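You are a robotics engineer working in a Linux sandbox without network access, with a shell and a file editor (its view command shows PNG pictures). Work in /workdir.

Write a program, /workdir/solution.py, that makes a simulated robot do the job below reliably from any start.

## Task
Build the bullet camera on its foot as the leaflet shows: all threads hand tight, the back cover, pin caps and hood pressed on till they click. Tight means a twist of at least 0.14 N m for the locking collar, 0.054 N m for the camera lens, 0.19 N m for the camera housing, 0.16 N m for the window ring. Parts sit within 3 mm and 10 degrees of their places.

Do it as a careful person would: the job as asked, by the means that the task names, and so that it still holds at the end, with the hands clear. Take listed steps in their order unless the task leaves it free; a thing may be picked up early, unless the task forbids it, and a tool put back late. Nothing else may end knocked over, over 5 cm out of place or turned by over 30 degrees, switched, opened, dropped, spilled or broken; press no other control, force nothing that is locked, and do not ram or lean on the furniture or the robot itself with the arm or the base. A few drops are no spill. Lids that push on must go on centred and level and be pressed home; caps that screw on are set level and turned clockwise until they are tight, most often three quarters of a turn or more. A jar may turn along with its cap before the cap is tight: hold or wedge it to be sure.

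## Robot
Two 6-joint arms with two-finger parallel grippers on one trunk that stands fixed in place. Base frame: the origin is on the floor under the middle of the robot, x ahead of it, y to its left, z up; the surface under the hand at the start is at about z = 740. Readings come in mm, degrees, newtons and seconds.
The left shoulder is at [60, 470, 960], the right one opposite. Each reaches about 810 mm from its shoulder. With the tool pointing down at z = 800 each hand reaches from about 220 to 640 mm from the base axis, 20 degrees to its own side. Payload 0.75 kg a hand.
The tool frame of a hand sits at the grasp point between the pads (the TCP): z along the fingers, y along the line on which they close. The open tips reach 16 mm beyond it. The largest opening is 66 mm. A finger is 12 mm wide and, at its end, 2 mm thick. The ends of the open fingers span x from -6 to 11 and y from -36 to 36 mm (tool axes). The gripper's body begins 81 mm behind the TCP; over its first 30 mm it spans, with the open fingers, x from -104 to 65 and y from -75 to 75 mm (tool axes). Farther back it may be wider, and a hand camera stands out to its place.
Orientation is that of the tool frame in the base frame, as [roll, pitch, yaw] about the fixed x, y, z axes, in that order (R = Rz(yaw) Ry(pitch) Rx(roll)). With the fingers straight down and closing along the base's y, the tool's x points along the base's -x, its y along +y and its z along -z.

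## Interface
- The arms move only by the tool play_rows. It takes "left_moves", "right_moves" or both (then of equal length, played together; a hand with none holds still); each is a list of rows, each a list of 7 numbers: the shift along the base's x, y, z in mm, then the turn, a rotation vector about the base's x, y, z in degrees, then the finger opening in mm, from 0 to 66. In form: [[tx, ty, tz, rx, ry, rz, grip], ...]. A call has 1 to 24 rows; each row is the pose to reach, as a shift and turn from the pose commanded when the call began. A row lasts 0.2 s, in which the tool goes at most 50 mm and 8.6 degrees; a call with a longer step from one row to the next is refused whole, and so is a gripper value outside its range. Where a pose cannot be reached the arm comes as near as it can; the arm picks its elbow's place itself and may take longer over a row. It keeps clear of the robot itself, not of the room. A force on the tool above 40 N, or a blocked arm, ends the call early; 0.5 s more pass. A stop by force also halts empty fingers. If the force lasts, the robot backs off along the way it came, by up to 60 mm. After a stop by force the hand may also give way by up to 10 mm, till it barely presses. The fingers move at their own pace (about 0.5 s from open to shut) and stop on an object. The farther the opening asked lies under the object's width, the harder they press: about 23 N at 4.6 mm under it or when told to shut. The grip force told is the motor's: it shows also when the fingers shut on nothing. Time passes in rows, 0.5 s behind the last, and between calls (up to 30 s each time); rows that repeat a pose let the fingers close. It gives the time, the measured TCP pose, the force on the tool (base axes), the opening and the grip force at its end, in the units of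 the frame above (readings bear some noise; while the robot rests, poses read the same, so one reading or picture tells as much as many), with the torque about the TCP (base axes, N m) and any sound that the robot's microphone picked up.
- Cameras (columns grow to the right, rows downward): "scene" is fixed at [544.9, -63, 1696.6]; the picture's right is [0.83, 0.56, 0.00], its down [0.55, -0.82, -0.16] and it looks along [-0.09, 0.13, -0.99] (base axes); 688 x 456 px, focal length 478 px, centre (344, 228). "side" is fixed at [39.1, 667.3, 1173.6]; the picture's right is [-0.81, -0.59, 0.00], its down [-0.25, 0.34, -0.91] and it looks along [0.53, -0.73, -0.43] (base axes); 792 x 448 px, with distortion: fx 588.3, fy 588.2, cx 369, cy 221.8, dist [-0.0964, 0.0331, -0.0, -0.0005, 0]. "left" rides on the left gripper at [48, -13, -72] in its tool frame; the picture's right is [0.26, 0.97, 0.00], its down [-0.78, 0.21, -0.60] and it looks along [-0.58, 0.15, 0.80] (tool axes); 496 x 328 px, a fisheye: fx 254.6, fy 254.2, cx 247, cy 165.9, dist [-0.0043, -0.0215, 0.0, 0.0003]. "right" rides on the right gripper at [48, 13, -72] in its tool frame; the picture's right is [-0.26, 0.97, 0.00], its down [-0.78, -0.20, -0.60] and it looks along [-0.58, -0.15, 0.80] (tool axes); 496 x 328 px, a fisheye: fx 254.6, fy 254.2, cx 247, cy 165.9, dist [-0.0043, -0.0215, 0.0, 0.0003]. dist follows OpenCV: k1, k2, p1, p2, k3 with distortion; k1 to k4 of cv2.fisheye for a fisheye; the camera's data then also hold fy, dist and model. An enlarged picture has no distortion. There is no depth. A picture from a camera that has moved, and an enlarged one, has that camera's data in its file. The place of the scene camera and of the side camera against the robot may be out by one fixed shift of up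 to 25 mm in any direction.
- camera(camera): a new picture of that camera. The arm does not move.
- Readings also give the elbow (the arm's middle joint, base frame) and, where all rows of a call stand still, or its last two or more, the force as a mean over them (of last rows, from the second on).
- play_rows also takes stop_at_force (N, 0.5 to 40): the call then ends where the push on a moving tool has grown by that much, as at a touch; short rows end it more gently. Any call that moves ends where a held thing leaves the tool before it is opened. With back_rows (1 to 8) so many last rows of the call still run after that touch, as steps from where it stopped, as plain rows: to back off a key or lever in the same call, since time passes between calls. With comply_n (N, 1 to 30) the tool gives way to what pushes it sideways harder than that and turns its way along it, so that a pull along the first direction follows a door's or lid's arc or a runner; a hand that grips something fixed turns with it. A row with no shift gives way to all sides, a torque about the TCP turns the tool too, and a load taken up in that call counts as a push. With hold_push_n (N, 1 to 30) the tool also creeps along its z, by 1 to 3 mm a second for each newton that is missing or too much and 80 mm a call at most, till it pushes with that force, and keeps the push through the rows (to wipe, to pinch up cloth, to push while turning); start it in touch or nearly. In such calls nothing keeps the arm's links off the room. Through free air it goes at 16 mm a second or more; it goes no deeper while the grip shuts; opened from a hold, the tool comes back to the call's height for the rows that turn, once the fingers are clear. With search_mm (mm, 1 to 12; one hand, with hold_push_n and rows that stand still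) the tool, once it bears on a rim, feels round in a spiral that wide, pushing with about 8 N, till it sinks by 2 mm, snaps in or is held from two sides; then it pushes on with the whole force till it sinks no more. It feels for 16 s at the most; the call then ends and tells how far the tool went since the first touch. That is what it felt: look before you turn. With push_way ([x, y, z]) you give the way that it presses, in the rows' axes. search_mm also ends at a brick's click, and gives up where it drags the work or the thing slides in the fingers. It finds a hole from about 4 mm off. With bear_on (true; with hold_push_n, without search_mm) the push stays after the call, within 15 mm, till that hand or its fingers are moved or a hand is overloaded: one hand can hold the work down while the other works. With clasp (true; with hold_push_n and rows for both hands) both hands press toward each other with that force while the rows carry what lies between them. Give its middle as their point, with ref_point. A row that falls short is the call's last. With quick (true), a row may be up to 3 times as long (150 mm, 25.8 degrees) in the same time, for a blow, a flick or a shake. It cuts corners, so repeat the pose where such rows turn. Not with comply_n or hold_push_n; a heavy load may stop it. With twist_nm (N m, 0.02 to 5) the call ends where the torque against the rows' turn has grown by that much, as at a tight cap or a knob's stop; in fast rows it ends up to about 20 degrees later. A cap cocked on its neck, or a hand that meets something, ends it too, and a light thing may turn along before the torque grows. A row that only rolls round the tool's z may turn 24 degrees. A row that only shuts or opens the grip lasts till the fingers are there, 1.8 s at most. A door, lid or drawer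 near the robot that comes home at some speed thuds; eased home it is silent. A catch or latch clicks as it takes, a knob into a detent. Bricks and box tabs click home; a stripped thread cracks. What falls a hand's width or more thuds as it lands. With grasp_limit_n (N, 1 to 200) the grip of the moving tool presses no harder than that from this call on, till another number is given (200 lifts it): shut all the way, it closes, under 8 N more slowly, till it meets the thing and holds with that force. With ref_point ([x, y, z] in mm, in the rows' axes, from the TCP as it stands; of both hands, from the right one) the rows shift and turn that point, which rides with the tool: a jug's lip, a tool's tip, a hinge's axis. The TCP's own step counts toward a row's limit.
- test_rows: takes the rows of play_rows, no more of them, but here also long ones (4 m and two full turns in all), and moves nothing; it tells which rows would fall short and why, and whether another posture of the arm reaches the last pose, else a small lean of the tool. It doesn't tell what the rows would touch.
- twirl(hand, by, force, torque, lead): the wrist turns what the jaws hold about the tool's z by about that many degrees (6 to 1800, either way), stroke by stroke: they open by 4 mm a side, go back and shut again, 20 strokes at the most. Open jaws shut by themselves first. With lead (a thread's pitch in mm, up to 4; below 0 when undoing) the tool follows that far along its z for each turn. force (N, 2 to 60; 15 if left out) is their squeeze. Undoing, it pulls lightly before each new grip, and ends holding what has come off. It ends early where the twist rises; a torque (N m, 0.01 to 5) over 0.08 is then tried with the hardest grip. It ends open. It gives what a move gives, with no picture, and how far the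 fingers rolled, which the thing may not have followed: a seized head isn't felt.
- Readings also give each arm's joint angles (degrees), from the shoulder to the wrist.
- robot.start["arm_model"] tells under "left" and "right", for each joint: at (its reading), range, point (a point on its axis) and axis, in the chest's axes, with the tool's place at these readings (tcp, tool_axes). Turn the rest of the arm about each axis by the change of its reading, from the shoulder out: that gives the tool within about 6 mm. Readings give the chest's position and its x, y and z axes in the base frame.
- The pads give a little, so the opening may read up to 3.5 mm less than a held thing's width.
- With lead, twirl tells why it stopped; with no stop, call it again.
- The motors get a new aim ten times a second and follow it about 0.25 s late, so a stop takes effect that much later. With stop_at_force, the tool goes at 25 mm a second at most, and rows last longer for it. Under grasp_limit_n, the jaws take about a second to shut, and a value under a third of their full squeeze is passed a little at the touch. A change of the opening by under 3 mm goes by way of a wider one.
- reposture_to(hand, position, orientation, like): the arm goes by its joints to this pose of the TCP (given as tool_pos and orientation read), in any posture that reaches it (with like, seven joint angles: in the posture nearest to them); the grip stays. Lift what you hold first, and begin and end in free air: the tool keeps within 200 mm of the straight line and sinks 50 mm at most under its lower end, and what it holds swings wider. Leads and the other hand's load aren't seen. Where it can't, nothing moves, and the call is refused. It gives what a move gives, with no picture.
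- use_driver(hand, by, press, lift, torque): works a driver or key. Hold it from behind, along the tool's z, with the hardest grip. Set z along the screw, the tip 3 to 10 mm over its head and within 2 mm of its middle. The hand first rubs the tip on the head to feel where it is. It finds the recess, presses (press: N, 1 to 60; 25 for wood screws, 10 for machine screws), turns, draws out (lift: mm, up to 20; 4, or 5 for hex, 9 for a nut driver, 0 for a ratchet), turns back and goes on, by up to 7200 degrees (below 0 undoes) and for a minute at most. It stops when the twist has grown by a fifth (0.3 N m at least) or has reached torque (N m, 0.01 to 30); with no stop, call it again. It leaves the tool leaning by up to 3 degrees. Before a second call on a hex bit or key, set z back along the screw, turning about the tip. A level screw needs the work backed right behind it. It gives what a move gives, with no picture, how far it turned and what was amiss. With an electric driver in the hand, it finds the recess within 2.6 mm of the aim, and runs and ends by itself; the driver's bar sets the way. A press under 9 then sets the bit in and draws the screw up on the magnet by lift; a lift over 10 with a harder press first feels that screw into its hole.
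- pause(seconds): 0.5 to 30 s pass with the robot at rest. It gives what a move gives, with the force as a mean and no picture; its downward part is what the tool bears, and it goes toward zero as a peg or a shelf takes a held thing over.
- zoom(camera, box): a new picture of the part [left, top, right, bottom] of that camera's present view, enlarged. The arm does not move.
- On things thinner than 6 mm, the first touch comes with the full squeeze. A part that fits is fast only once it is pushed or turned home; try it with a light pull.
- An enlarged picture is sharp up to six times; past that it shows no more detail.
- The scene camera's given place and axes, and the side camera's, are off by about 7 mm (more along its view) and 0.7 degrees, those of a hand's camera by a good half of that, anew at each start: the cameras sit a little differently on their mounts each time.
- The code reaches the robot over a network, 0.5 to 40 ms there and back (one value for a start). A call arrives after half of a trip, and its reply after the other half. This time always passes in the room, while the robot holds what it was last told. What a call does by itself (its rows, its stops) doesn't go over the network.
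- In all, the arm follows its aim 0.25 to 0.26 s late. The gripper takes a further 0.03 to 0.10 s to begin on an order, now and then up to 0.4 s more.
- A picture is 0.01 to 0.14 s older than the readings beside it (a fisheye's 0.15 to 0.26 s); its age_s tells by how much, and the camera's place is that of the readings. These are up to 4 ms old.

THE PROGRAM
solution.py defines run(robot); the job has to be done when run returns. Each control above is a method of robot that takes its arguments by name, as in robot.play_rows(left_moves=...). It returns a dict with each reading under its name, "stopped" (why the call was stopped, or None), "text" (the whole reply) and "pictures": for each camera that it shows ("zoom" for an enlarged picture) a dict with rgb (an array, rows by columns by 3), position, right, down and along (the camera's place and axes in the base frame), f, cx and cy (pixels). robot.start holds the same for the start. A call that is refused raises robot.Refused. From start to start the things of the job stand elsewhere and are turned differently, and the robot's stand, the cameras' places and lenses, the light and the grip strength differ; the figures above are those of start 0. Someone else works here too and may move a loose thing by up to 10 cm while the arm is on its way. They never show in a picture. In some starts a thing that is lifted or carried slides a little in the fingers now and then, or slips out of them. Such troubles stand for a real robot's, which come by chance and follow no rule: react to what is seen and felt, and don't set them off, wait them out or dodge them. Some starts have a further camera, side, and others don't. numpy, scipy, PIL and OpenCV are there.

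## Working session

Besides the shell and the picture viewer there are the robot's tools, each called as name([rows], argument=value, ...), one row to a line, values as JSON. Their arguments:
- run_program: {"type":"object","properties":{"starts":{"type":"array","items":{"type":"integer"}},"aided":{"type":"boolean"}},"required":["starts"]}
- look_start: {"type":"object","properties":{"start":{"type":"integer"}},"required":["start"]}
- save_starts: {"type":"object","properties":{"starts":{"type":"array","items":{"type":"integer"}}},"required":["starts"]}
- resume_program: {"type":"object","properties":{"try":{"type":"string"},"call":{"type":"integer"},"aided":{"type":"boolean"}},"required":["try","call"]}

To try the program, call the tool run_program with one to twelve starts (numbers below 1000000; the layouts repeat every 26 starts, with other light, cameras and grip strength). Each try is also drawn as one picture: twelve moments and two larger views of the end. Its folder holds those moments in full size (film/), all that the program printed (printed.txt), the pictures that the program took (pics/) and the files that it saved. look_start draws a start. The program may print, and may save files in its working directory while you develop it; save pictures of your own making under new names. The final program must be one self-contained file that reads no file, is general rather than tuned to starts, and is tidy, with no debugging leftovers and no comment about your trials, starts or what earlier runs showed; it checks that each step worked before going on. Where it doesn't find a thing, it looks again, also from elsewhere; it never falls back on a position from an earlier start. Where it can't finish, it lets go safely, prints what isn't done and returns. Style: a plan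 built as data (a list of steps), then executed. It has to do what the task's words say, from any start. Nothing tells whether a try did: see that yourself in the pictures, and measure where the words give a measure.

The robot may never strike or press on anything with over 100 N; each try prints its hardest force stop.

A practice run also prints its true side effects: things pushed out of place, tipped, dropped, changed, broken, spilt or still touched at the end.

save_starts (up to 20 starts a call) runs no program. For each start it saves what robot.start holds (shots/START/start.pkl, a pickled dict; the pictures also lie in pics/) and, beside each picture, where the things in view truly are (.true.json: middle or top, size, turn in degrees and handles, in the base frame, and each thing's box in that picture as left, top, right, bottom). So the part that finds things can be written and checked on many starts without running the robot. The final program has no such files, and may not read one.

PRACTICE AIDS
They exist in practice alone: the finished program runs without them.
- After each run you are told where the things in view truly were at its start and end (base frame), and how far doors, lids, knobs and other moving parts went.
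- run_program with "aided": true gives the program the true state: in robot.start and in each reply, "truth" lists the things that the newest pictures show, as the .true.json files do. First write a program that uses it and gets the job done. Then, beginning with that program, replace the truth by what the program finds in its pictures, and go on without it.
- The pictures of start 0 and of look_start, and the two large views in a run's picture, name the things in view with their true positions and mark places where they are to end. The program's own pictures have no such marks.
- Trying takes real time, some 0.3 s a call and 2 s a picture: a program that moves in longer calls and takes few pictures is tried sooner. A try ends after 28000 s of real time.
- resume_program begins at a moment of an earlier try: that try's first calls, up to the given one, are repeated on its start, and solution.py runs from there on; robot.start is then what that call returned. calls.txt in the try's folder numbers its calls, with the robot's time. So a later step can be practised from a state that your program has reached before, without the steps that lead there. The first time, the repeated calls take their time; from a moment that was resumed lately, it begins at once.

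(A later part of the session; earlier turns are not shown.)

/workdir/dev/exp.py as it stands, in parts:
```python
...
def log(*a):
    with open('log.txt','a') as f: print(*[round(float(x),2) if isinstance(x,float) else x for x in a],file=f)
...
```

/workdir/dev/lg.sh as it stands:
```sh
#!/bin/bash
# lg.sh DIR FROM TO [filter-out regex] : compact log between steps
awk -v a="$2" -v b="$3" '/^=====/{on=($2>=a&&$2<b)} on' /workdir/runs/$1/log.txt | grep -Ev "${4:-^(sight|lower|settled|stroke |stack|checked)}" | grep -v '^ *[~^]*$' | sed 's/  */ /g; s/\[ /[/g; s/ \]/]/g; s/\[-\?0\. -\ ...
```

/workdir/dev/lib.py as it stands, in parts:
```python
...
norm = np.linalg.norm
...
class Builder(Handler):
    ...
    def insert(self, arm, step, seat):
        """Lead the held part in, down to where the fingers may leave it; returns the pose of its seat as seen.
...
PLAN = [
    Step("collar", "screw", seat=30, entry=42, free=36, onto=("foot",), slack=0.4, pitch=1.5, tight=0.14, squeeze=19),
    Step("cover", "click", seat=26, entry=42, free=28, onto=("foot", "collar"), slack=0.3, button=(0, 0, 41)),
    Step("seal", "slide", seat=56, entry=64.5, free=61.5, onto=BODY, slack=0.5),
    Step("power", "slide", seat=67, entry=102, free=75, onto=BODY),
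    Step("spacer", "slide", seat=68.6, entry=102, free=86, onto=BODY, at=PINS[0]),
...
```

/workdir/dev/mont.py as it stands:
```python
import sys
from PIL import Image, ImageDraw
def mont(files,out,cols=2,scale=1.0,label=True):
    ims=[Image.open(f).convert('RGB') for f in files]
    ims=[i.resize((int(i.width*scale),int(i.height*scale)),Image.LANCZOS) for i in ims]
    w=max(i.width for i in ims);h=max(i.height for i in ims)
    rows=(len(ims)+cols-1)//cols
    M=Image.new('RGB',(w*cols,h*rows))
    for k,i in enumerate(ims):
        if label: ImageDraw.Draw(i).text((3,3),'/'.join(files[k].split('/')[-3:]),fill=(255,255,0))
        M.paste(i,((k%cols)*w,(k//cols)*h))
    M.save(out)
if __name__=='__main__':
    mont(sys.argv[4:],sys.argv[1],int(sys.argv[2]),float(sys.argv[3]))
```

```bash
cd /workdir; cat src/j_seeing.py
```

```text
# ---------------------------------------------------------------- finding the kit and its parts

def find_mat(views):
    """The kit's pose in the base frame: where the mat's outline takes in most blue and least wood; or None."""
    xs, ys = np.meshgrid(np.arange(0, 1100, 5), np.arange(-800, 800, 5), indexing="ij")
    points, votes = np.dstack([xs, ys, 0 * xs + 750]), np.zeros(xs.shape, np.float32)
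    for view in views:
        pixels = view.pixels(points)
        r, g, b = np.moveaxis(view.sample(view.rgb, pixels) + 10.0, -1, 0)
        votes += view.within(pixels) * (1.0 * ((b > 1.3 * r) & (b > 1.1 * g) & (b > 80)) - ((r > 1.3 * b) & (r > 90)))
    options = []
    for yaw in range(-40, 41, 2):
        local = (np.dstack(np.meshgrid(*[np.arange(-400, 401, 5)] * 2, [0], indexing="ij")) @ rot(UP * yaw)).T
        inside = np.all([(low < v) & (v < high) for v, (low, high) in zip(local, MAT)], 0).T
        scores = cv2.filter2D(votes, -1, inside.astype(np.float32), borderType=cv2.BORDER_CONSTANT)
        options.append((scores.max() - 2 * abs(yaw), yaw, scores.argmax()))
    score, yaw, cell = max(options)
    return pose(points.reshape(-1, 3)[cell]) @ turn(z=yaw) if score > 2000 else None


GRID = np.stack(np.meshgrid(np.arange(-276, 232, 2.0), np.arange(-470, 472, 2.0), 0, indexing="ij"), -1)[:, :, 0]
FIXTURES = (np.abs(GRID[..., 0] + 35) > 225) | np.any([(np.abs(GRID[..., :2] - at) < half).all(-1) for at, half, _ in NESTS], 0)

CLUTTER = 70, 52, 36                        # how high other things are taken to be: as a rule, and where they hem in a part


def disc(radius):
    return cv2.getStructuringElement(cv2.MORPH_ELLIPSE, (2 * int(radius / 2) + 1,) * 2)


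def colour_shares(views, height):
    """For each place of the grid, at that height over the ground: the share of the pictures that show each colour."""
    points = GRID + UP * (ground(GRID) + height)[..., None]
    votes = np.zeros((*GRID.shape[:2], len(COLOURS)), np.float32)
    for view in views:
        shown = cv2.resize(np.uint8(view.shows(points[1::3, 1::3])), GRID.shape[1::-1], interpolation=cv2.INTER_NEAREST)
        pixels = view.pixels(points)
        i, j = np.nonzero(cv2.erode(shown, disc(4)) & view.within(pixels))
        u, v = np.rint(pixels[i, j]).astype(int).T
        votes[i, j, view.colours[v, u]] += (200 / norm(points[i, j] - view.T[:3, 3], axis=1)) ** 2
    return votes / (votes.sum(2, keepdims=True) + 0.05)


def find_clutter(shares, parts, size):
    """Where things of over that size, which are no parts, stand beside the mat."""
    bare = cv2.blur(shares[..., COLOURS.index("wood")], (3, 3)) > 0.3
    other = ~bare & (ground(GRID, 8) < 0) & (GRID[..., 0] > MAT[0][0] - 30) & ~footprints(parts, 8)
    return cv2.morphologyEx(np.uint8(other), cv2.MORPH_OPEN, disc(size / 2)) > 0


def footprints(parts, margin):
    covered = np.zeros(GRID.shape[:2], np.uint8)
    for part in parts:
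        cv2.fillConvexPoly(covered, cv2.convexHull(np.int32(np.rint((part.points - GRID[0, 0])[::7, 1::-1] / 2))), 1)
    return cv2.dilate(covered, disc(margin)) > 0


def seeds(kind, shares, taken):
    """The likeliest places for a part: blobs of its colours that do not run on to both sides."""
    radius, scores = KINDS[kind].width / 2, []
    shades = KINDS[kind].shades + [COLOURS.index("dark")] * (kind in ("housing", "hood"))
    steps = [np.rint(rot(UP * a)[:2, 0] * (radius + 2)).astype(int) for a in range(0, 180, 30)]
    for layer in shares[:1 + (length(kind) > 15) + (length(kind) > 40)]:
        own = cv2.filter2D(layer[..., shades].sum(2) * ~taken, -1, np.float32(disc(radius) / disc(radius).sum()))
        beside = [np.minimum(np.roll(own, step, (0, 1)), np.roll(own, -step, (0, 1))) for step in steps]
        scores.append(own - np.max(beside, 0))
    scores = np.max(scores, 0) * ~taken
    peaks = np.nonzero((scores >= cv2.dilate(scores, disc(0.6 * radius + 6))) & (scores > 0.08))
    return GRID[peaks][np.argsort(-scores[peaks])]


def postures(kind):
    """The ways in which a part may stand, lean or lie."""
    rings = [(0, 1), (12, 8), (24, 12), (36, 16), (48, 16), (KINDS[kind].lying[-1], 20)]
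    if KINDS[kind].width < 20:
        rings = [(0, 1), (25, 6), (90, 9)] if kind == "spacer" else [(0, 1), (25, 6), (90, 18), (180, 1)]
    return [rot(rot(UP * (180 if kind == "spacer" and tilt == 90 else 360) * i / count)[:, 0] * tilt)
            for tilt, count in rings for i in range(count)]


def rested(kind, R, places):
    """The origins of a part that is turned by R and rests on the ground with its middle over those places."""
    points = (cloud(kind, 1 + KINDS[kind].width // 10) - UP * length(kind) / 2) @ R.T
    points = points[points[:, 2] < points[:, 2].min() - TABLE]
    heights = (ground(places[:, None] + points) - points[:, 2]).max(1)
    return np.c_[places[:, :2], heights] - R[:, 2] * length(kind) / 2


def match(kind, views, R, origins, others, blur, handicaps=0.0):
    """Of the poses with these origins, the one whose edges best suit the pictures; and its score."""
    T, scores, total = pose(origins.mean(0), R), np.zeros(len(origins)), 0.3
    middle = R[:, 2] * length(kind) / 2
    for view in views:
        points, tangents, _ = view.edges_of(SHAPES[kind], T, others)
        if len(points) >= 10:
            some = slice(None, None, len(points) // 80 + 1)
            pixels, normals = view.normals(apply(T, points[some]), tangents[some] @ R.T)
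            shifts = view.pixels(origins + middle) - view.pixels(T[:3, 3] + middle)
            scores += edge_scores(view, pixels, normals, shifts, blur)
            total += 1
    scores = scores / total - handicaps
    return scores.max(), pose(origins[scores.argmax()], R)


def colour_share(kind, views, T):
    """How much of the part's shape at T has the part's colours in the pictures."""
    points = cloud(kind, 1 + KINDS[kind].width // 10)
    points = apply(T, points + (2 if KINDS[kind].width < 20 else 0.8) * unit(UP * length(kind) / 2 - points))
    hits = []
    for view in views:
        u, v = np.rint(view.pixels(points[view.shows(points)])).astype(int).T
        hits += list(np.isin(view.colours[v, u], KINDS[kind].shades))
    return np.mean(hits) if hits else 0.0


def hole_turn(kind, view, T):
    """How far a board at T has to be turned to put its holes where the picture has them, with nothing beside them."""
    yaws, scores = np.arange(-90, 90, 3), []
    for P in (T @ turn(z=yaw) for yaw in yaws):
        points, tangents, _ = view.edges_of(HOLES, P, [(SHAPES[kind], P)])
        pixels, normals = view.normals(apply(P, points), tangents @ P[:3, :3].T)
        scores.append(len(points) and edge_scores(view, pixels, normals, np.mgrid[-1:2, -1:2].reshape(2, -1).T, 3).max())
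    beside = np.max([np.roll(scores, i) for i in (-8, -7, -6, 6, 7, 8)], 0)
    return yaws[np.argmax(scores - 0.7 * beside - 0.08 * (np.abs(yaws) > 4))]


def polish(kind, views, T, shift, tilt, others, search=0):
    """Fit a part from T, which is that far out in place and tilt; returns how well it fits, from 0 to 1, and its pose."""
    shape, symmetry, near = SHAPES[kind], KINDS[kind].symmetry, views[0].lens.get("model") != "fisheye"
    middle = pose(apply(T, UP * length(kind) / 2))
    sigma = spread((*shift, 0.01, 0.01, 0.01), T, middle) + spread((0, 0, 0, tilt, tilt, 6 if symmetry else 0), T, pose(middle[:3, 3], T[:3, :3]))
    found = fit(shape, views, T, sigma, search, others, reaches=(8, 6, 4, 3, 2, 2)[0 if near else 1:])
    if symmetry:
        if kind in BOARDS:
            yaw = hole_turn(kind, views[0], found.T) if near else 0
        else:
            yaw = max(range(0, 360 // symmetry, 10),
                      key=lambda yaw: match(kind, views, found.T[:3, :3] @ rot(UP * yaw), found.T[None, :3, 3], others, 1.5)[0])
        found = fit(shape, views, found.T @ turn(z=yaw), sigma, 0, others, reaches=(4, 3, 2, 2))
    return found.share * min(1.0, (0.55 if near else 0.25) + colour_share(kind, views, found.T)), found.T


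def held_pose(kind, views, T, pads, others):
    """Fit a part that was last known at T, and may have slid between the pads or turned about them."""
    small = KINDS[kind].width < 10          # little shows of its tilt

    def settled(start):
        sigma = spread((1.5, 0.4, 1.5, 2.5 if kind in BOARDS else 1, 1 if small else 3, 1), start, pads)
        found = fit(SHAPES[kind], views, start, sigma, 0, others, reaches=(7, 5, 4, 3, 2.5, 2))
        step = gap(pads, found.T @ inv(T) @ pads)
        return found.share - 0.008 * norm(step[:3]) - (0.012 if small else 0.003) * norm(step[3:]), found

    results = [settled(T)]
    if results[0][0] < 0.8:
        ticks, options = np.arange(-7, 7.1, 0.7), []
        slides = np.array([(x, y, z) for x in ticks for y in (-0.6, 0, 0.6) for z in ticks if np.hypot(x, z) < 8])
        for pivot in (0, -5, 5, -10, 10, -16, 16, -23, 23, -30, 30):
            P = pads @ turn(y=pivot) @ inv(pads) @ T
            handicaps = 0.004 * norm(slides, axis=1) + 0.001 * abs(pivot)
            options.append(match(kind, views, P[:3, :3], P[:3, 3] + slides @ pads[:3, :3].T, others, 5, handicaps))
        results += [settled(P) for _, P in options[:1] + sorted(options[1:], key=lambda option: -option[0])[:3]]
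    return max(results, key=lambda result: result[0])[1]


def end_for_end(kind, T):
    return T @ lift(length(kind)) @ turn(x=180)


def seam_shows(view, T):
    """How much darker than the wall beside it the line is where the seam of a housing at T would run."""
    out = np.array([rot(UP * a)[:, 0] for a in range(0, 360, 5)])
    points = apply(T, 28 * out[:, None] + UP * (SEAM + np.arange(-4, 4.1, 0.25))[:, None])
    seen = view.shows(points[:, 16]) & ((unit(view.T[:3, 3] - points[:, 16]) * (out @ T[:3, :3].T)).sum(1) > 0.35)
    if seen.sum() < 3:
        return 0.0
    light = np.log(view.sample(view.rgb, view.pixels(points[seen])).mean(2) + 10).mean(0)
    return (np.minimum(light[:-12], light[12:]) - light[6:-6]).max()


def right_way_round(kind, views, T):
    """T, or T end for end if the part is a housing whose seam says so."""
    other = end_for_end(kind, T)
    return other if kind == "housing" and max(seam_shows(view, other) - seam_shows(view, T) for view in views) > 0.06 else T


def nearest_views(views, kind, place):
    """The five pictures that show a part at that place best."""
    around = place * (1, 1, 0) + UP * ground(place) + np.vstack([cloud(kind, 12), UP])
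    return sorted(views, key=lambda view: -view.shows(around).mean() ** 2 * view.scale(place))[:5]


def examine(kind, views, place, reach, turns, parts):
    """The best pose of a part near that place, in any of those postures; and how well it fits, from 0 to 1."""
    ticks = np.arange(-reach, reach + 0.1, 0.8 + reach / 12)
    places = place + np.array([(x, y, 0) for x in ticks for y in ticks if np.hypot(x, y) <= reach + 1])
    views = nearest_views(views, kind, place)
    others = [(p.shape, p.T) for p in parts if norm(p.middle - place) < 90] + [(SHAPES["kit"], pose())] * bool(ground(place, -10))
    blur = float(np.clip(np.round(1.2 * views[0].scale(place)), 2, 5))
    options = sorted((match(kind, views[:4], R, rested(kind, R, places), (), blur) for R in turns), key=lambda o: -o[0])
    results = [(0.0, options[0][1])]
    flipped = [(score, end_for_end(kind, T)) for score, T in options[:2] if kind in ("cap", "lens") and T[2, 2] < 0.5]
    for score, T in options[:4] + flipped:
        if score > 0.17:
            quality, free = polish(kind, views, T, (3, 3, 1.5), 5, others)
            results.append((quality - 0.05 * (1 + (KINDS[kind].width < 20) + (free[2, 2] < -0.5)), free))
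            for start in (T, free):
                if angle(start[:3, 2], UP) < 5 + 150 / KINDS[kind].width:
                    level = swing(start[:3, 2], UP) @ start[:3, :3]
                    origin = rested(kind, level, apply(start, [UP * length(kind) / 2]))[0]
                    results.append(polish(kind, views, pose(origin, level), (2, 2, 0.2), 0, others))
    quality, T = max(results, key=lambda result: result[0])
    witnesses = sum(view.shows(apply(T, [UP * length(kind) / 2]))[0] for view in views)
    return quality * (1 if witnesses > 1 else 0.72), T


def find_parts(views, parts, kinds, mistaken):
    """Look for one more part for each of the kinds listed; returns those that were found, and the clutter."""
    shares = [colour_shares(views, height) for height in (5, 15, 32)]
    kinds, found = list(kinds), []
    for small, thorough in itertools.product((False, True), repeat=2):
        for kind in KINDS:
            if kind in kinds and small == (KINDS[kind].width < 20):
                known = parts + found
                clutter = np.uint8(find_clutter(shares[0], known, 60 if small else 120))
                taken = FIXTURES | footprints(known, 4) | (cv2.dilate(clutter, disc(6)) > 0)
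                places = seeds(kind, shares, taken)[:(4 if thorough else 8) + 4 * kinds.count(kind)]
                turns = postures(kind)[:None if thorough else 1]
                reach = 4 + 0.35 * KINDS[kind].width
                results = [examine(kind, views, place, reach, turns, known) for place in places]
                for quality, T in sorted(results, key=lambda result: -result[0]):
                    part = Part(kind, T, quality=quality)
                    apart = all(cdist(part.points[::9], p.points[::9]).min() > 0.5 and norm(p.middle - part.middle) > 8 for p in parts + found)
                    apart &= all(p.kind != kind or norm((p.middle - part.middle)[:2]) > 10 for p in mistaken)
                    if kind in kinds and quality > (0.35 if thorough else 0.7) and apart:
                        kinds.remove(kind)
                        found.append(part)
    return found, GRID[find_clutter(shares[0], parts + found, 60)] + UP * CLUTTER[0]
```

View /tmp/a.png

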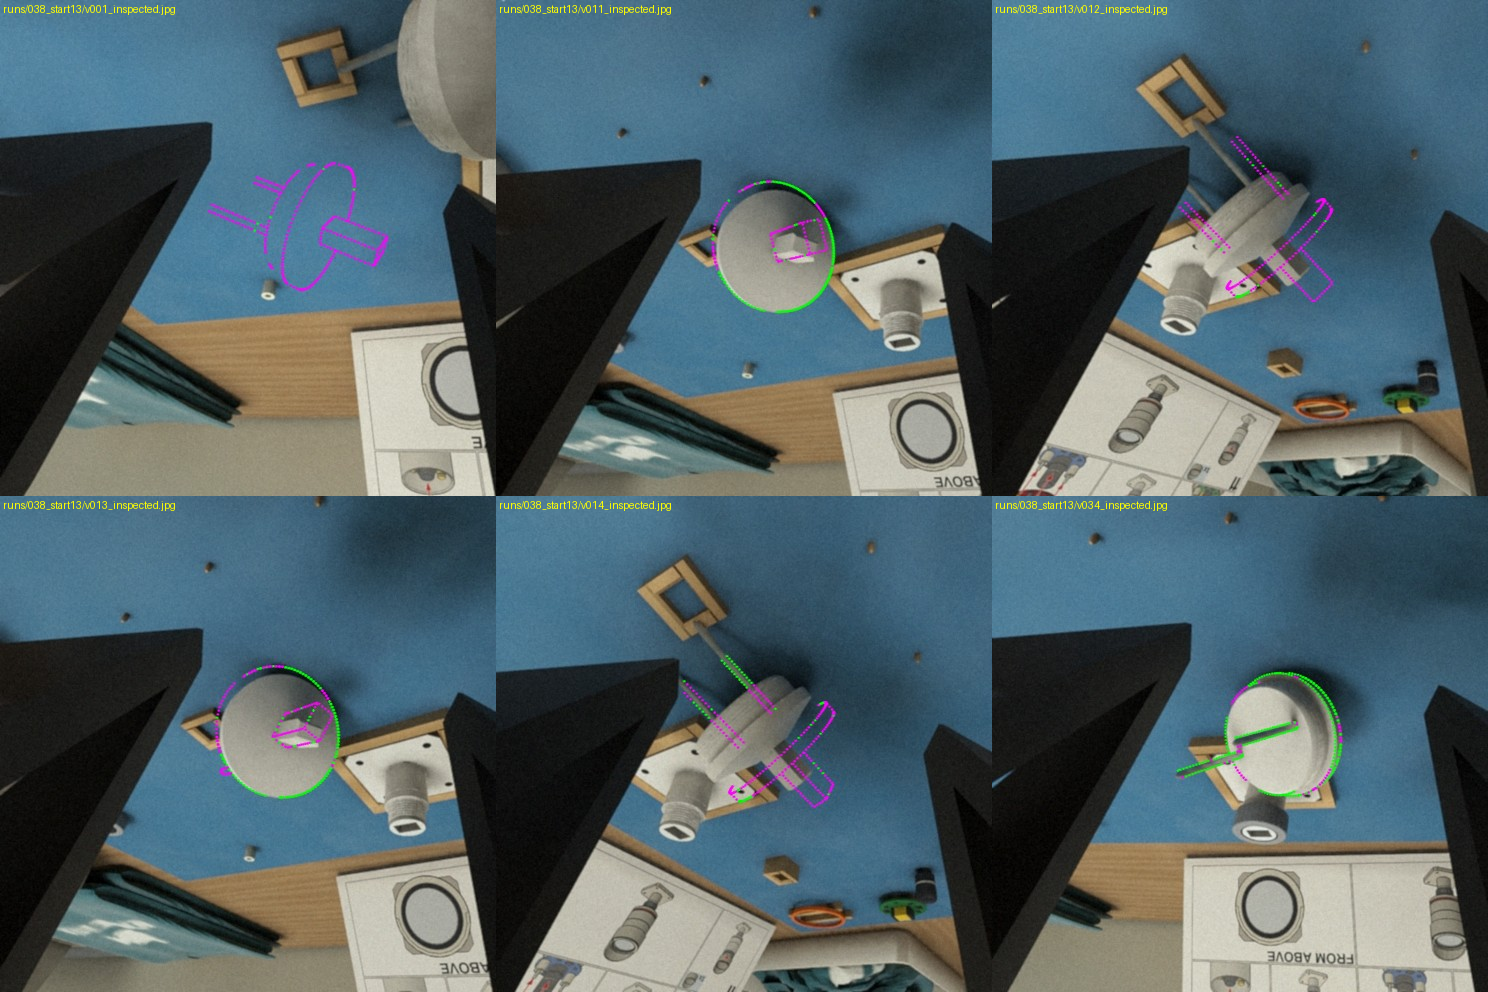

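```bash
cd /workdir; python dev/mont.py /tmp/a.png 4 0.9 runs/038_start6/v058* runs/038_start6/v059* runs/038_start6/v060* runs/038_start6/v061* runs/038_start1/v078* runs/038_start1/v079* runs/038_start1/v082* runs/038_start1/v083*; python - <<'E'
import glob,re,sys,numpy as np,collections
sys.path.insert(0,'dev'); from lib import *
out=collections.defaultdict(list)
for d in sorted(glob.glob('runs/03[678]_start*')):
    L=open(d+'/log.txt').read().split('\n')
    for k,l in enumerate(L):
        if l.startswith('====='): i=int(l.split()[1])
        if l.startswith('inserted'):
            v=[float(x) for x in re.findall(r'-?\d+\.\d*',l)]; off=np.array(v[1:7]); st=PLAN[i]
            if off[2]+st.seat<st.entry-2: out[st.kind].append(round(norm(off[:2]),1))
for k in out: print(k,len(out[k]),sorted(out[k])[-10:])
E
```

```text
collar 32 [np.float64(0.3), np.float64(0.3), np.float64(0.4), np.float64(0.4), np.float64(0.4), np.float64(0.5), np.float64(0.6), np.float64(0.7), np.float64(1.0), np.float64(1.1)]
cover 33 [np.float64(0.5), np.float64(0.5), np.float64(0.5), np.float64(0.5), np.float64(0.5), np.float64(0.6), np.float64(0.6), np.float64(0.6), np.float64(0.6), np.float64(0.7)]
seal 29 [np.float64(0.6), np.float64(0.7), np.float64(0.7), np.float64(0.7), np.float64(0.7), np.float64(0.9), np.float64(0.9), np.float64(0.9), np.float64(0.9), np.float64(1.1)]
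power 31 [np.float64(0.9), np.float64(0.9), np.float64(0.9), np.float64(0.9), np.float64(1.0), np.float64(1.0), np.float64(1.0), np.float64(1.0), np.float64(1.1), np.float64(1.2)]
spacer 123 [np.float64(1.3), np.float64(1.3), np.float64(1.4), np.float64(1.4), np.float64(1.5), np.float64(1.7), np.float64(1.9), np.float64(1.9), np.float64(2.6), np.float64(4.2)]
sensor 29 [np.float64(0.8), np.float64(0.8), np.float64(0.9), np.float64(1.0), np.float64(1.0), np.float64(1.0), np.float64(1.1), np.float64(1.1), np.float64(1.1), np.float64(1.4)]
lens 27 [np.float64(0.3), np.float64(0.3), np.float64(0.3), np.float64(0.3), np.float64(0.3), np.float64(0.3), np.float64(0.4), np.float64(0.4), np.float64(0.4), np.float64(0.6)]
infrared 31 [np.float64(0.8), np.float64(0.9), np.float64(0.9), np.float64(0.9), np.float64(1.0), np.float64(1.0), np.float64(1.2), np.float64(1.2), np.float64(1.3), np.float64(1.4)]
cap 53 [np.float64(1.1), np.float64(1.1), np.float64(1.1), np.float64(1.2), np.float64(1.2), np.float64(1.3), np.float64(1.6), np.float64(2.0), np.float64(2.0), np.float64(2.1)]
housing 29 [np.float64(0.3), np.float64(0.4), np.float64(0.4), np.float64(0.4), np.float64(0.5), np.float64(0.6), np.float64(0.6), np.float64(1.0), np.float64(2.3), np.float64(2.6)]
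hood 24 [np.float64(0.6), np.float64(0.6), np.float64(0.6), np.float64(0.6), np.float64(0.7), np.float64(0.7), np.float64(0.9), np.float64(1.0), np.float64(1.4), np.float64(2.4)]
window 2 [np.float64(0.1), np.float64(0.7)]
```

View /tmp/a.png

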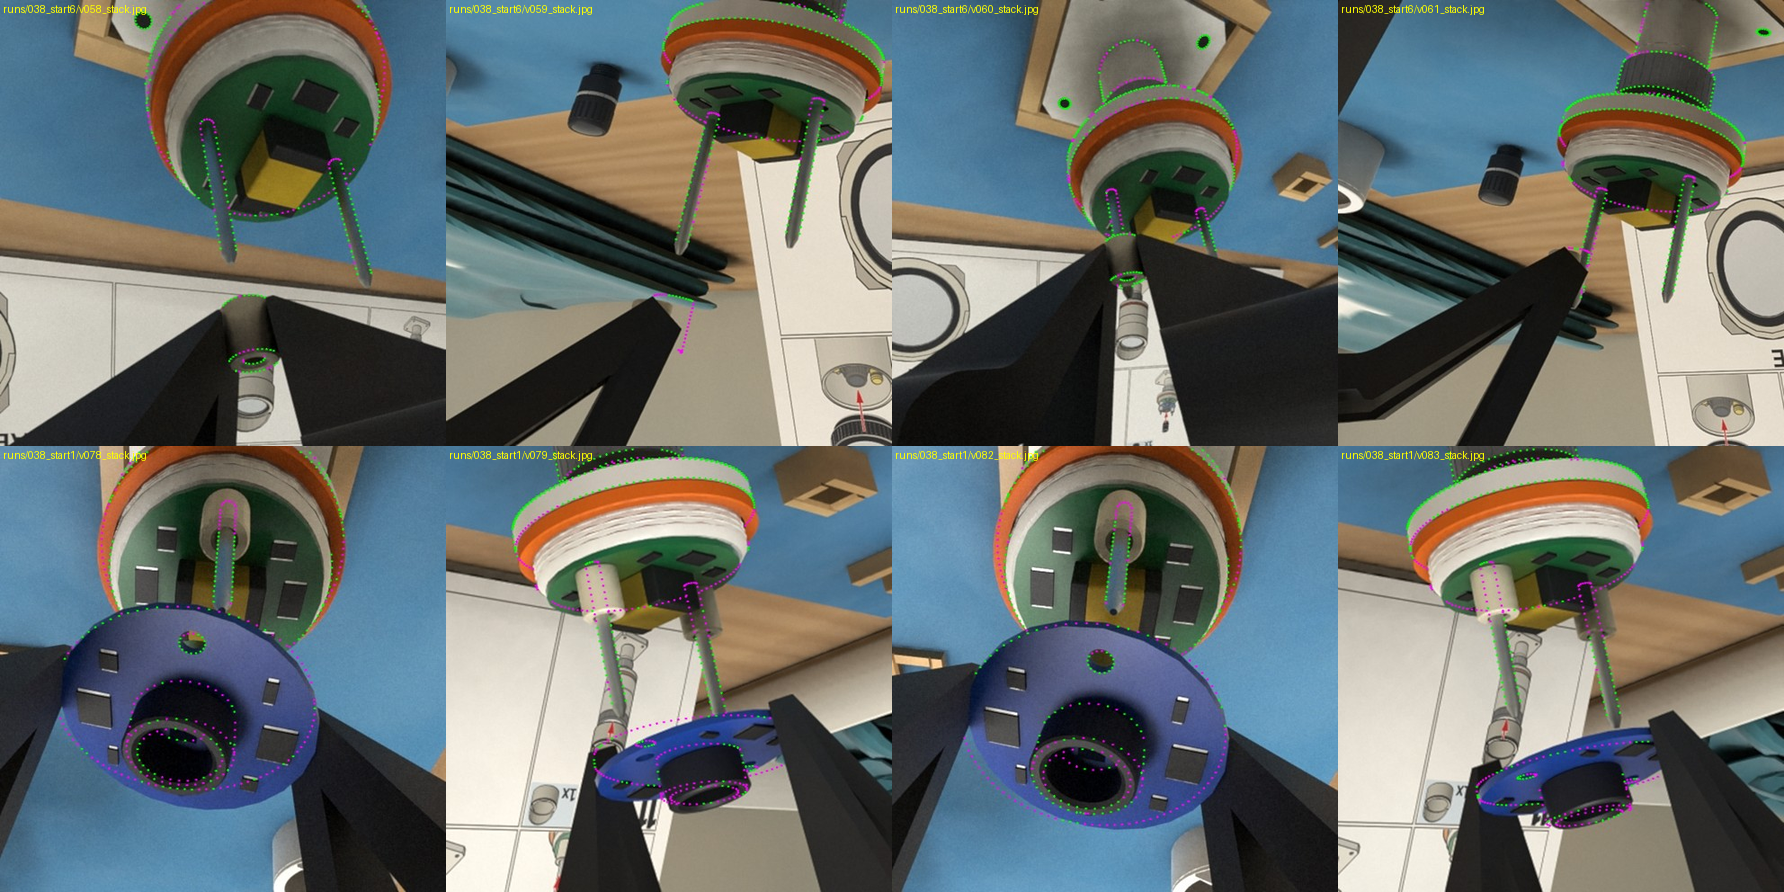

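```bash
cd /workdir; cat dev/thr.py; for k in collar lens housing window; do echo "== $k"; for s in 14 19 20 22 24 25 1 3 6 7 13; do awk -v k=$k -v s=$s '/^=====/{on=($3==k)} on&&/^swing True/{last=last" "$NF ($4=="1"?"S":"")} on&&/^thread/{th=$2" "$3" "$4} END{n=split(last,a," "); printf "s%s th %s |",s,th; for(i=n-7;i<=n;i++) printf " %s",a[i]; print ""}' runs/038_start$s/log.txt; done; done; head -5 runs/038_start13/calls.txt | cut -c1-300; ls runs/038_start13/pics | head -5;  ls runs/038_start13/pics | wc -l
```

```text
import sys,re,glob
for f in sorted(glob.glob(f'/workdir/runs/{sys.argv[1]}_start*/log.txt')):
    kind=None; out=''
    for l in open(f):
        w=l.replace('[',' ').replace(']',' ').split()
        if not w: continue
        if w[0]=='=====':
            if out and kind==sys.argv[2]: print(f.split('/')[-2][4:],out)
            kind=w[2]; out=''
        elif w[0]=='strokes': out+='\n   '*bool(out)+' '.join(w[1:])+' '
        elif w[0]=='thread': out+='<%.1f> '%float(w[1])
        elif w[0]=='swing' and w[1]=='True': out+=('|' if w[2]=='0' else ',')+'!'*(w[3]=='1')+('%d'%round(100*float(w[-1])) if len(sys.argv)<4 else '%.0f'%float(w[6]))
        elif w[0]=='STOPPED': out+=' STOP '
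== collar
s14 th 0.49 0.22 2 | -0.01 0.07 0.02 0.02 0.14 0.16 0.22 0.23
s19 th 0.35 0 2 | 0.05 0.01 0.02 0.07 -0.02 0.03 0.31 -0.15S
s20 th 0.33 0 2 | -0.01 -0.01 0.04 0.06 0.03 0.04 -0.44S 0.21
s22 th 0.35 0 2 | 0.04 0.06 0.1 0.08 0.05 0.08 0.23 0.3
s24 th 0.24 0 2 | 0.04 0.01 0.02 0.12 0.08 0.04 0.24 -0.23S
s25 th 0.42 0.0 2 | -0.01 0.08 0.04 -0.0 0.09 0.01 0.34 -0.32S
s1 th 0.44 0.39 2 | 0.02 0.06 0.03 0.02 0.04 0.02 0.21 -0.22S
s3 th 0.29 0 2 | 0.0 0.06 0.06 -0.03 0.08 0.06 0.24 -0.2S
s6 th 0.38 0 2 | 0.05 0.05 0.02 0.02 0.08 0.01 0.26 0.18
s7 th 0.53 0.07 2 | 0.07 0.07 0.01 0.09 0.07 0.01 0.32 0.2
s13 th 0.36 0.46 2 | 0.01 0.01 0.03 0.01 0.04 0.17 0.14 -0.17S
== lens
s14 th -0.34 0 2 | -0.01 0.1 0.06 0.07 -0.19S 0.05 0.06 -0.22S
s19 th -0.17 1.65 0 | 0.04 0.11 0.08 0.09 0.08 0.12 0.09 0.09
s20 th 0.0 0 2 | 0.02 0.03 0.01 0.09 0.12 0.08 -0.24S -0.15S
s22 th -0.02 0 2 | -0.06 0.0 0.05 0.01 0.13 0.19 0.08 -0.2S
s24 th -0.08 0 2 | 0.01 0.04 0.03 -0.01 0.15 -0.24S 0.09 -0.15S
s25 th -0.13 0 2 | 0.13 0.1 0.13 0.07 0.19 0.1 0.08 -0.15S
s1 th -0.07 0.09 2 | 0.0 -0.04 0.01 0.01 0.1 0.17 0.12 0.15
s3 th -0.1 1.83 0 | 0.12 -0.0S 0.1 0.07 0.09 0.12 0.07 0.09
s6 th -0.1 1.52 1 | 0.1 0.06 0.04 0.03 0.13 0.03 0.04 0.16
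s7 th -0.16 0 2 | 0.02 0.14 0.06 0.11 -0.18S 0.15 0.15 -0.01S
s13 th 0.08 1.89 0 | 0.1 0.1 0.07 0.13 0.12 0.1 0.06 0.11
== housing
s14 th 0.14 0 2 | 0.07 0.12 0.04 0.04 0.1 0.2 -0.29S 0.39
s19 th 0.13 0 2 | 0.04 0.11 0.09 0.05 0.12 0.07 0.3 -0.36S
s20 th 0.03 0 2 | -0.01 0.09 0.03 0.01 0.06 0.07 -0.39S 0.36
s22 th 0.11 0 2 | 0.07 0.07 0.06 0.02 0.1 0.0 0.36 0.28
s24 th 0.1 0 2 | 0.07 0.05 0.05 0.05 0.02 0.04 0.31 0.42
s25 th 0.11 0 2 | 0.1 -0.01 0.06 0.11 0.04 0.08 -0.48S -0.47S
s1 th 0.46 0.39 2 | 0.12 0.04 0.05 0.09 0.07 0.04 0.31 -0.32S
s3 th 0.21 0.07 2 | 0.08 0.05 0.04 0.09 0.06 0.1 0.36 0.28
s6 th 0.31 0 2 | 0.11 0.04 0.01 0.04 -0.01 0.09 0.38 -0.23S
s7 th 0.23 0.0 2 | 0.0 0.05 0.1 0.09 0.08 0.05 0.32 -0.44S
s13 th 0.78 1.63 0 | 0.12 0.21 0.12 0.21 0.1 0.15 0.12 0.14
== window
s14 th -0.02 0.0 2 | 0.02 0.06 0.04 0.05 -0.05 -0.01 0.29 -0.41S
s19 th -0.08 0.46 2 | 0.05 0.01 0.05 0.03 0.01 0.24 0.16 -0.31S
s20 th 0.36 0.22 2 | 0.08 0.06 0.07 0.08 0.08 0.04 -0.28S -0.34S
s22 th -0.27 0 2 | 0.01 0.03 0.06 0.04 0.05 0.03 0.29 0.28
s24 th -0.21 0.0 2 | 0.04 0.05 0.01 0.05 0.08 0.04 0.3 -0.53S
s25 th 0.01 0.19 2 | 0.01 0.03 0.01 0.05 0.01 -0.01 -0.39S -0.32S
s1 th -0.21 0.19 2 | 0.03 0.03 0.07 0.04 0.06 0.04 -0.34S -0.32S
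s3 th -0.06 0.0 2 | 0.0 0.06 0.05 0.04 0.06 0.04 0.0S -0.53S
s6 th -0.42 0 2 | 0.07 -0.02 0.05 0.07 0.03 0.11 0.21 -0.22S
s7 th -0.74 0 2 | 0.07 0.02 0.06 0.1 0.07 0.08 -0.34S 0.26
s13 th -0.21 0.39 2 | 0.03 0.06 0.01 0.01 0.04 -0.02 0.41 -0.29S
1 1.8 s play_rows
2 3.9 s play_rows
3 4.7 s play_rows
4 4.7 s camera
5 5.4 s play_rows
000_left.json
000_left.png
000_right.json
000_right.png
000_scene.json
762
```

```bash
cd /workdir; python dev/thr.py 038 housing | cut -c1-420; dev/lg.sh 038_start13 13 14 '^(sight|lower|settled|stack|checked)' | tail -42
```

```text
start1 left 15 20.0 -90.0 <4.9> |4,5,6|5,5,11|7,1,10<3.4> |5,5,8|8,2,7|9,1,6<2.0> |9,1,10|10,7,12|4,5,9<-0.2> |7,4,31 STOP |!-32<0.5> 
start13 left 15 20.0 -90.0 <5.3> |6,2,4|4,2,2|2,3,2<3.7> |0,0,5|5,2,5|4,3,1<2.2> |6,3,2|4,2,5|6,2,4<1.1> |3,2,18|17 STOP |!-28<0.2> |15|15|14<0.5> |15|17|12,16<0.4> |17|12,23|10<0.3> |14|12|9<0.7> |14|10,19|6,18<0.4> |7,20|12,17|12,17<0.8> |15|9,16|12,21<0.8> |12,21|10,15|12,14<0.8> 
start14 left 35 0.0 -90.0 <4.6> |15|9,-1,8|12,8,6<3.8> |6,5,12|12,7,7|12,2,4<2.6> |12,1,8|7,5,2|10,5,10<1.5> |15|9,5,8|6,5,7<-0.1> |12,4,4|10,20 STOP |!-29<0.2> |39<0.1> 
start19 right 25 90.0 -20.0 <4.7> |6,6,7|7,8,4|9,5,7<3.7> |7,9,2|11,6,7|5,4,8<2.3> |7,10,10|9,4,4|11,9,5<0.9> |12,7,30 STOP |!-36<0.1> 
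start20 right 25 100.0 -10.0 <4.3> |3,6,4|9,6,-1|10,8,0<2.8> |6,5,4|12,8,9|9,9,4<1.8> |12,6,3|6,6,-1|9,3,1<0.4> |6,7 STOP ,!-39|36<0.0> 
start22 right 35 90.0 0.0 <4.5> |7,5,1|1,8,3|6,5,9<3.5> |7,3,4|1,5,4|4,6,7<2.3> |10,2,6|4,2,0|6,2,7<1.2> |9,5,7|7,6,2|10,0,36<0.2> |28<0.1> 
start24 left 35 0.0 -90.0 <4.7> |6,5,1|4,5,9|4,8,5<3.5> |6,3,4|1,3,5|4,1,1<2.3> |2,2,3|4,5,0|0,7,8<1.2> |3,2,7|5,5,5|2,4,31<0.2> |42<0.1> 
start25 left 40 10.0 -100.0 <4.9> |2,8,3|5,8,9|1,7,12<3.3> |2,3,8|5,7,8|7,7,14<1.8> |4,3,0|5,-2,10|-1,6,11<0.4> |4,8 STOP ,!-48 STOP |!-47<0.1> 
start3 left 35 0.0 -90.0 <4.7> |8,8,0|-4,6,4|-1,11,8<3.5> |4,3,7|3,3,11|7,1,5<2.4> |5,7,4|4,7,8|6,2,3<1.3> |4,8,8|5,4,9|6,10,36<0.2> |28<0.2> 
start6 right 45 80.0 0.0 <4.8> |2,1,3|-3,-1,4|4,3,4<3.6> |1,-3,3|4,3,12|4,0,11<2.7> |3,1,5|4,0,7|6,0,4<1.6> |10,1,7|-2,-2,12|7,-5,11<0.8> |4,1,4|-1,9,38 STOP |!-23<0.3> 
start7 left 35 0.0 -90.0 <4.8> |8,4,1|11,6,6|-1,2,6<3.5> |5,6,10|5,3,4|8,7,5<2.4> |5,6,9|5,4,5|2,6,6<1.2> |4,3,0|5,10,9|8,5,32<0.2>  STOP |!-44<0.2> 
thread 0.43 0.56 0
swing True 0 0 [-0.68 0.27 -1.34] [-0.53 0.58 -1.04] 55.4 0.17
swing True 0 0 [0.22 0.03 -0.96] [-0.33 0.5 -1.04] 55.4 0.12
swing True 1 0 [0.09 0.53 -2.06] [-0.55 0.46 -1.2] 55.4 0.23
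swing True 0 0 [0.31 0.14 -1.43] [-0.39 0.49 -1.04] 55.4 0.1
placed v187 housing 0.76/434 [-1.7 -0.9 0.4 -0.3 -0.2 0.] at [-1. -0.6 61.3] tilt 0.4 TRUE 0 0 60.0 y148 t0
thread 0.27 0 1
swing True 0 0 [-0.26 0.1 -1.67] [-0.49 0.44 -1.04] 55.4 0.14
swing True 0 0 [0.09 0.23 -1.15] [-0.41 0.41 -1.04] 55.3 0.12
swing True 0 0 [-0.06 0.4 -0.81] [-0.44 0.35 -1.04] 55.4 0.09
placed v189 housing 0.74/427 [-1.9 -1.5 1. -0.5 -0. 0.] at [-1. -0.6 61.6] tilt 0.6 TRUE 0 0 60.0 y148 t0
thread 0.72 0.22 0
swing True 0 0 [-1.02 0.14 -1.82] [-0.42 0.23 -1.04] 55.3 0.14
swing True 0 0 [0.61 0.16 -1.08] [-0.11 0.18 -1.04] 55.4 0.1
swing True 1 0 [0.11 0.74 -1.8] [-0.58 0.3 -1.2] 55.4 0.19
swing True 0 0 [-0.14 0.03 -1.01] [-0.3 0.14 -1.04] 55.4 0.06
swing True 1 0 [0.28 0.56 -1.89] [-0.61 0.08 -1.2] 55.6 0.18
placed v191 housing 0.57/426 [-1.6 -0.7 -0.1 -0.5 -0. 0.] at [0.1 -0.5 61.] tilt 0.5 TRUE 0 0 60.0 y148 t0
thread 0.4 0 0
swing True 0 0 [0.07 0.08 -1.3] [-0.26 0.13 -1.04] 55.4 0.07
swing True 1 0 [-0.74 0.62 -1.9] [-0.69 -0.09 -1.2] 55.6 0.2
swing True 0 0 [0.47 -0.05 -1.22] [-0.28 0.1 -1.04] 55.4 0.12
swing True 1 0 [-0.03 -0.01 -2.12] [-0.47 -0.28 -1.2] 55.6 0.17
swing True 0 0 [1.18 0.05 -0.1] [-0.42 0.12 -1.04] 55.4 0.12
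swing True 1 0 [-0.22 0.22 -1.6] [-0.46 -0.28 -1.2] 55.4 0.17
placed v193 housing 0.86/434 [-1.6 -1.4 0.6 -0.3 -0.2 0.] at [-0.7 -0.7 61.4] tilt 0.3 TRUE 0 0 60.0 y148 t0
thread 0.79 0.58 0
swing True 0 0 [-0.59 0.5 -1.52] [-0.77 0.1 -1.04] 55.4 0.15
swing True 0 0 [-0.04 0.27 -0.96] [-0.6 -0.04 -1.04] 55.4 0.09
swing True 1 0 [1.21 -0.01 -1.91] [-0.4 -0.34 -1.2] 55.6 0.16
swing True 0 0 [0.14 0.19 -0.99] [-0.58 -0.12 -1.04] 55.4 0.12
swing True 1 0 [0.15 0.62 -2.27] [-0.76 -0.34 -1.2] 55.4 0.21
placed v195 housing 0.71/437 [-1.7 -1.2 0.6 -0.3 0.1 0.] at [-1. -0.7 61.8] tilt 0.3 TRUE 0 0 60.0 y148 t0
thread 0.76 1.05 0
swing True 0 0 [-0.41 0.3 -1.57] [-0.63 -0.18 -1.04] 55.4 0.12
swing True 1 0 [0.94 0.54 -1.9] [-0.8 -0.53 -1.2] 55.6 0.21
swing True 0 0 [0.27 0.48 -1.91] [-0.5 -0.27 -1.04] 55.3 0.1
swing True 1 0 [0.4 0.75 -2.44] [-1.09 -0.69 -1.2] 55.4 0.15
swing True 0 0 [0.78 0.47 -0.71] [-0.58 -0.42 -1.04] 55.4 0.12
swing True 1 0 [-0.42 1.3 -1.79] [-1.21 -0.91 -1.2] 55.4 0.14
placed v197 housing 0.80/431 [-1.8 -1.2 0.7 -0.3 -0.2 0.] at [-1.2 -1. 61.9] tilt 0.4 TRUE 0 0 60.0 y148 t0
thread 0.78 1.63 0
```

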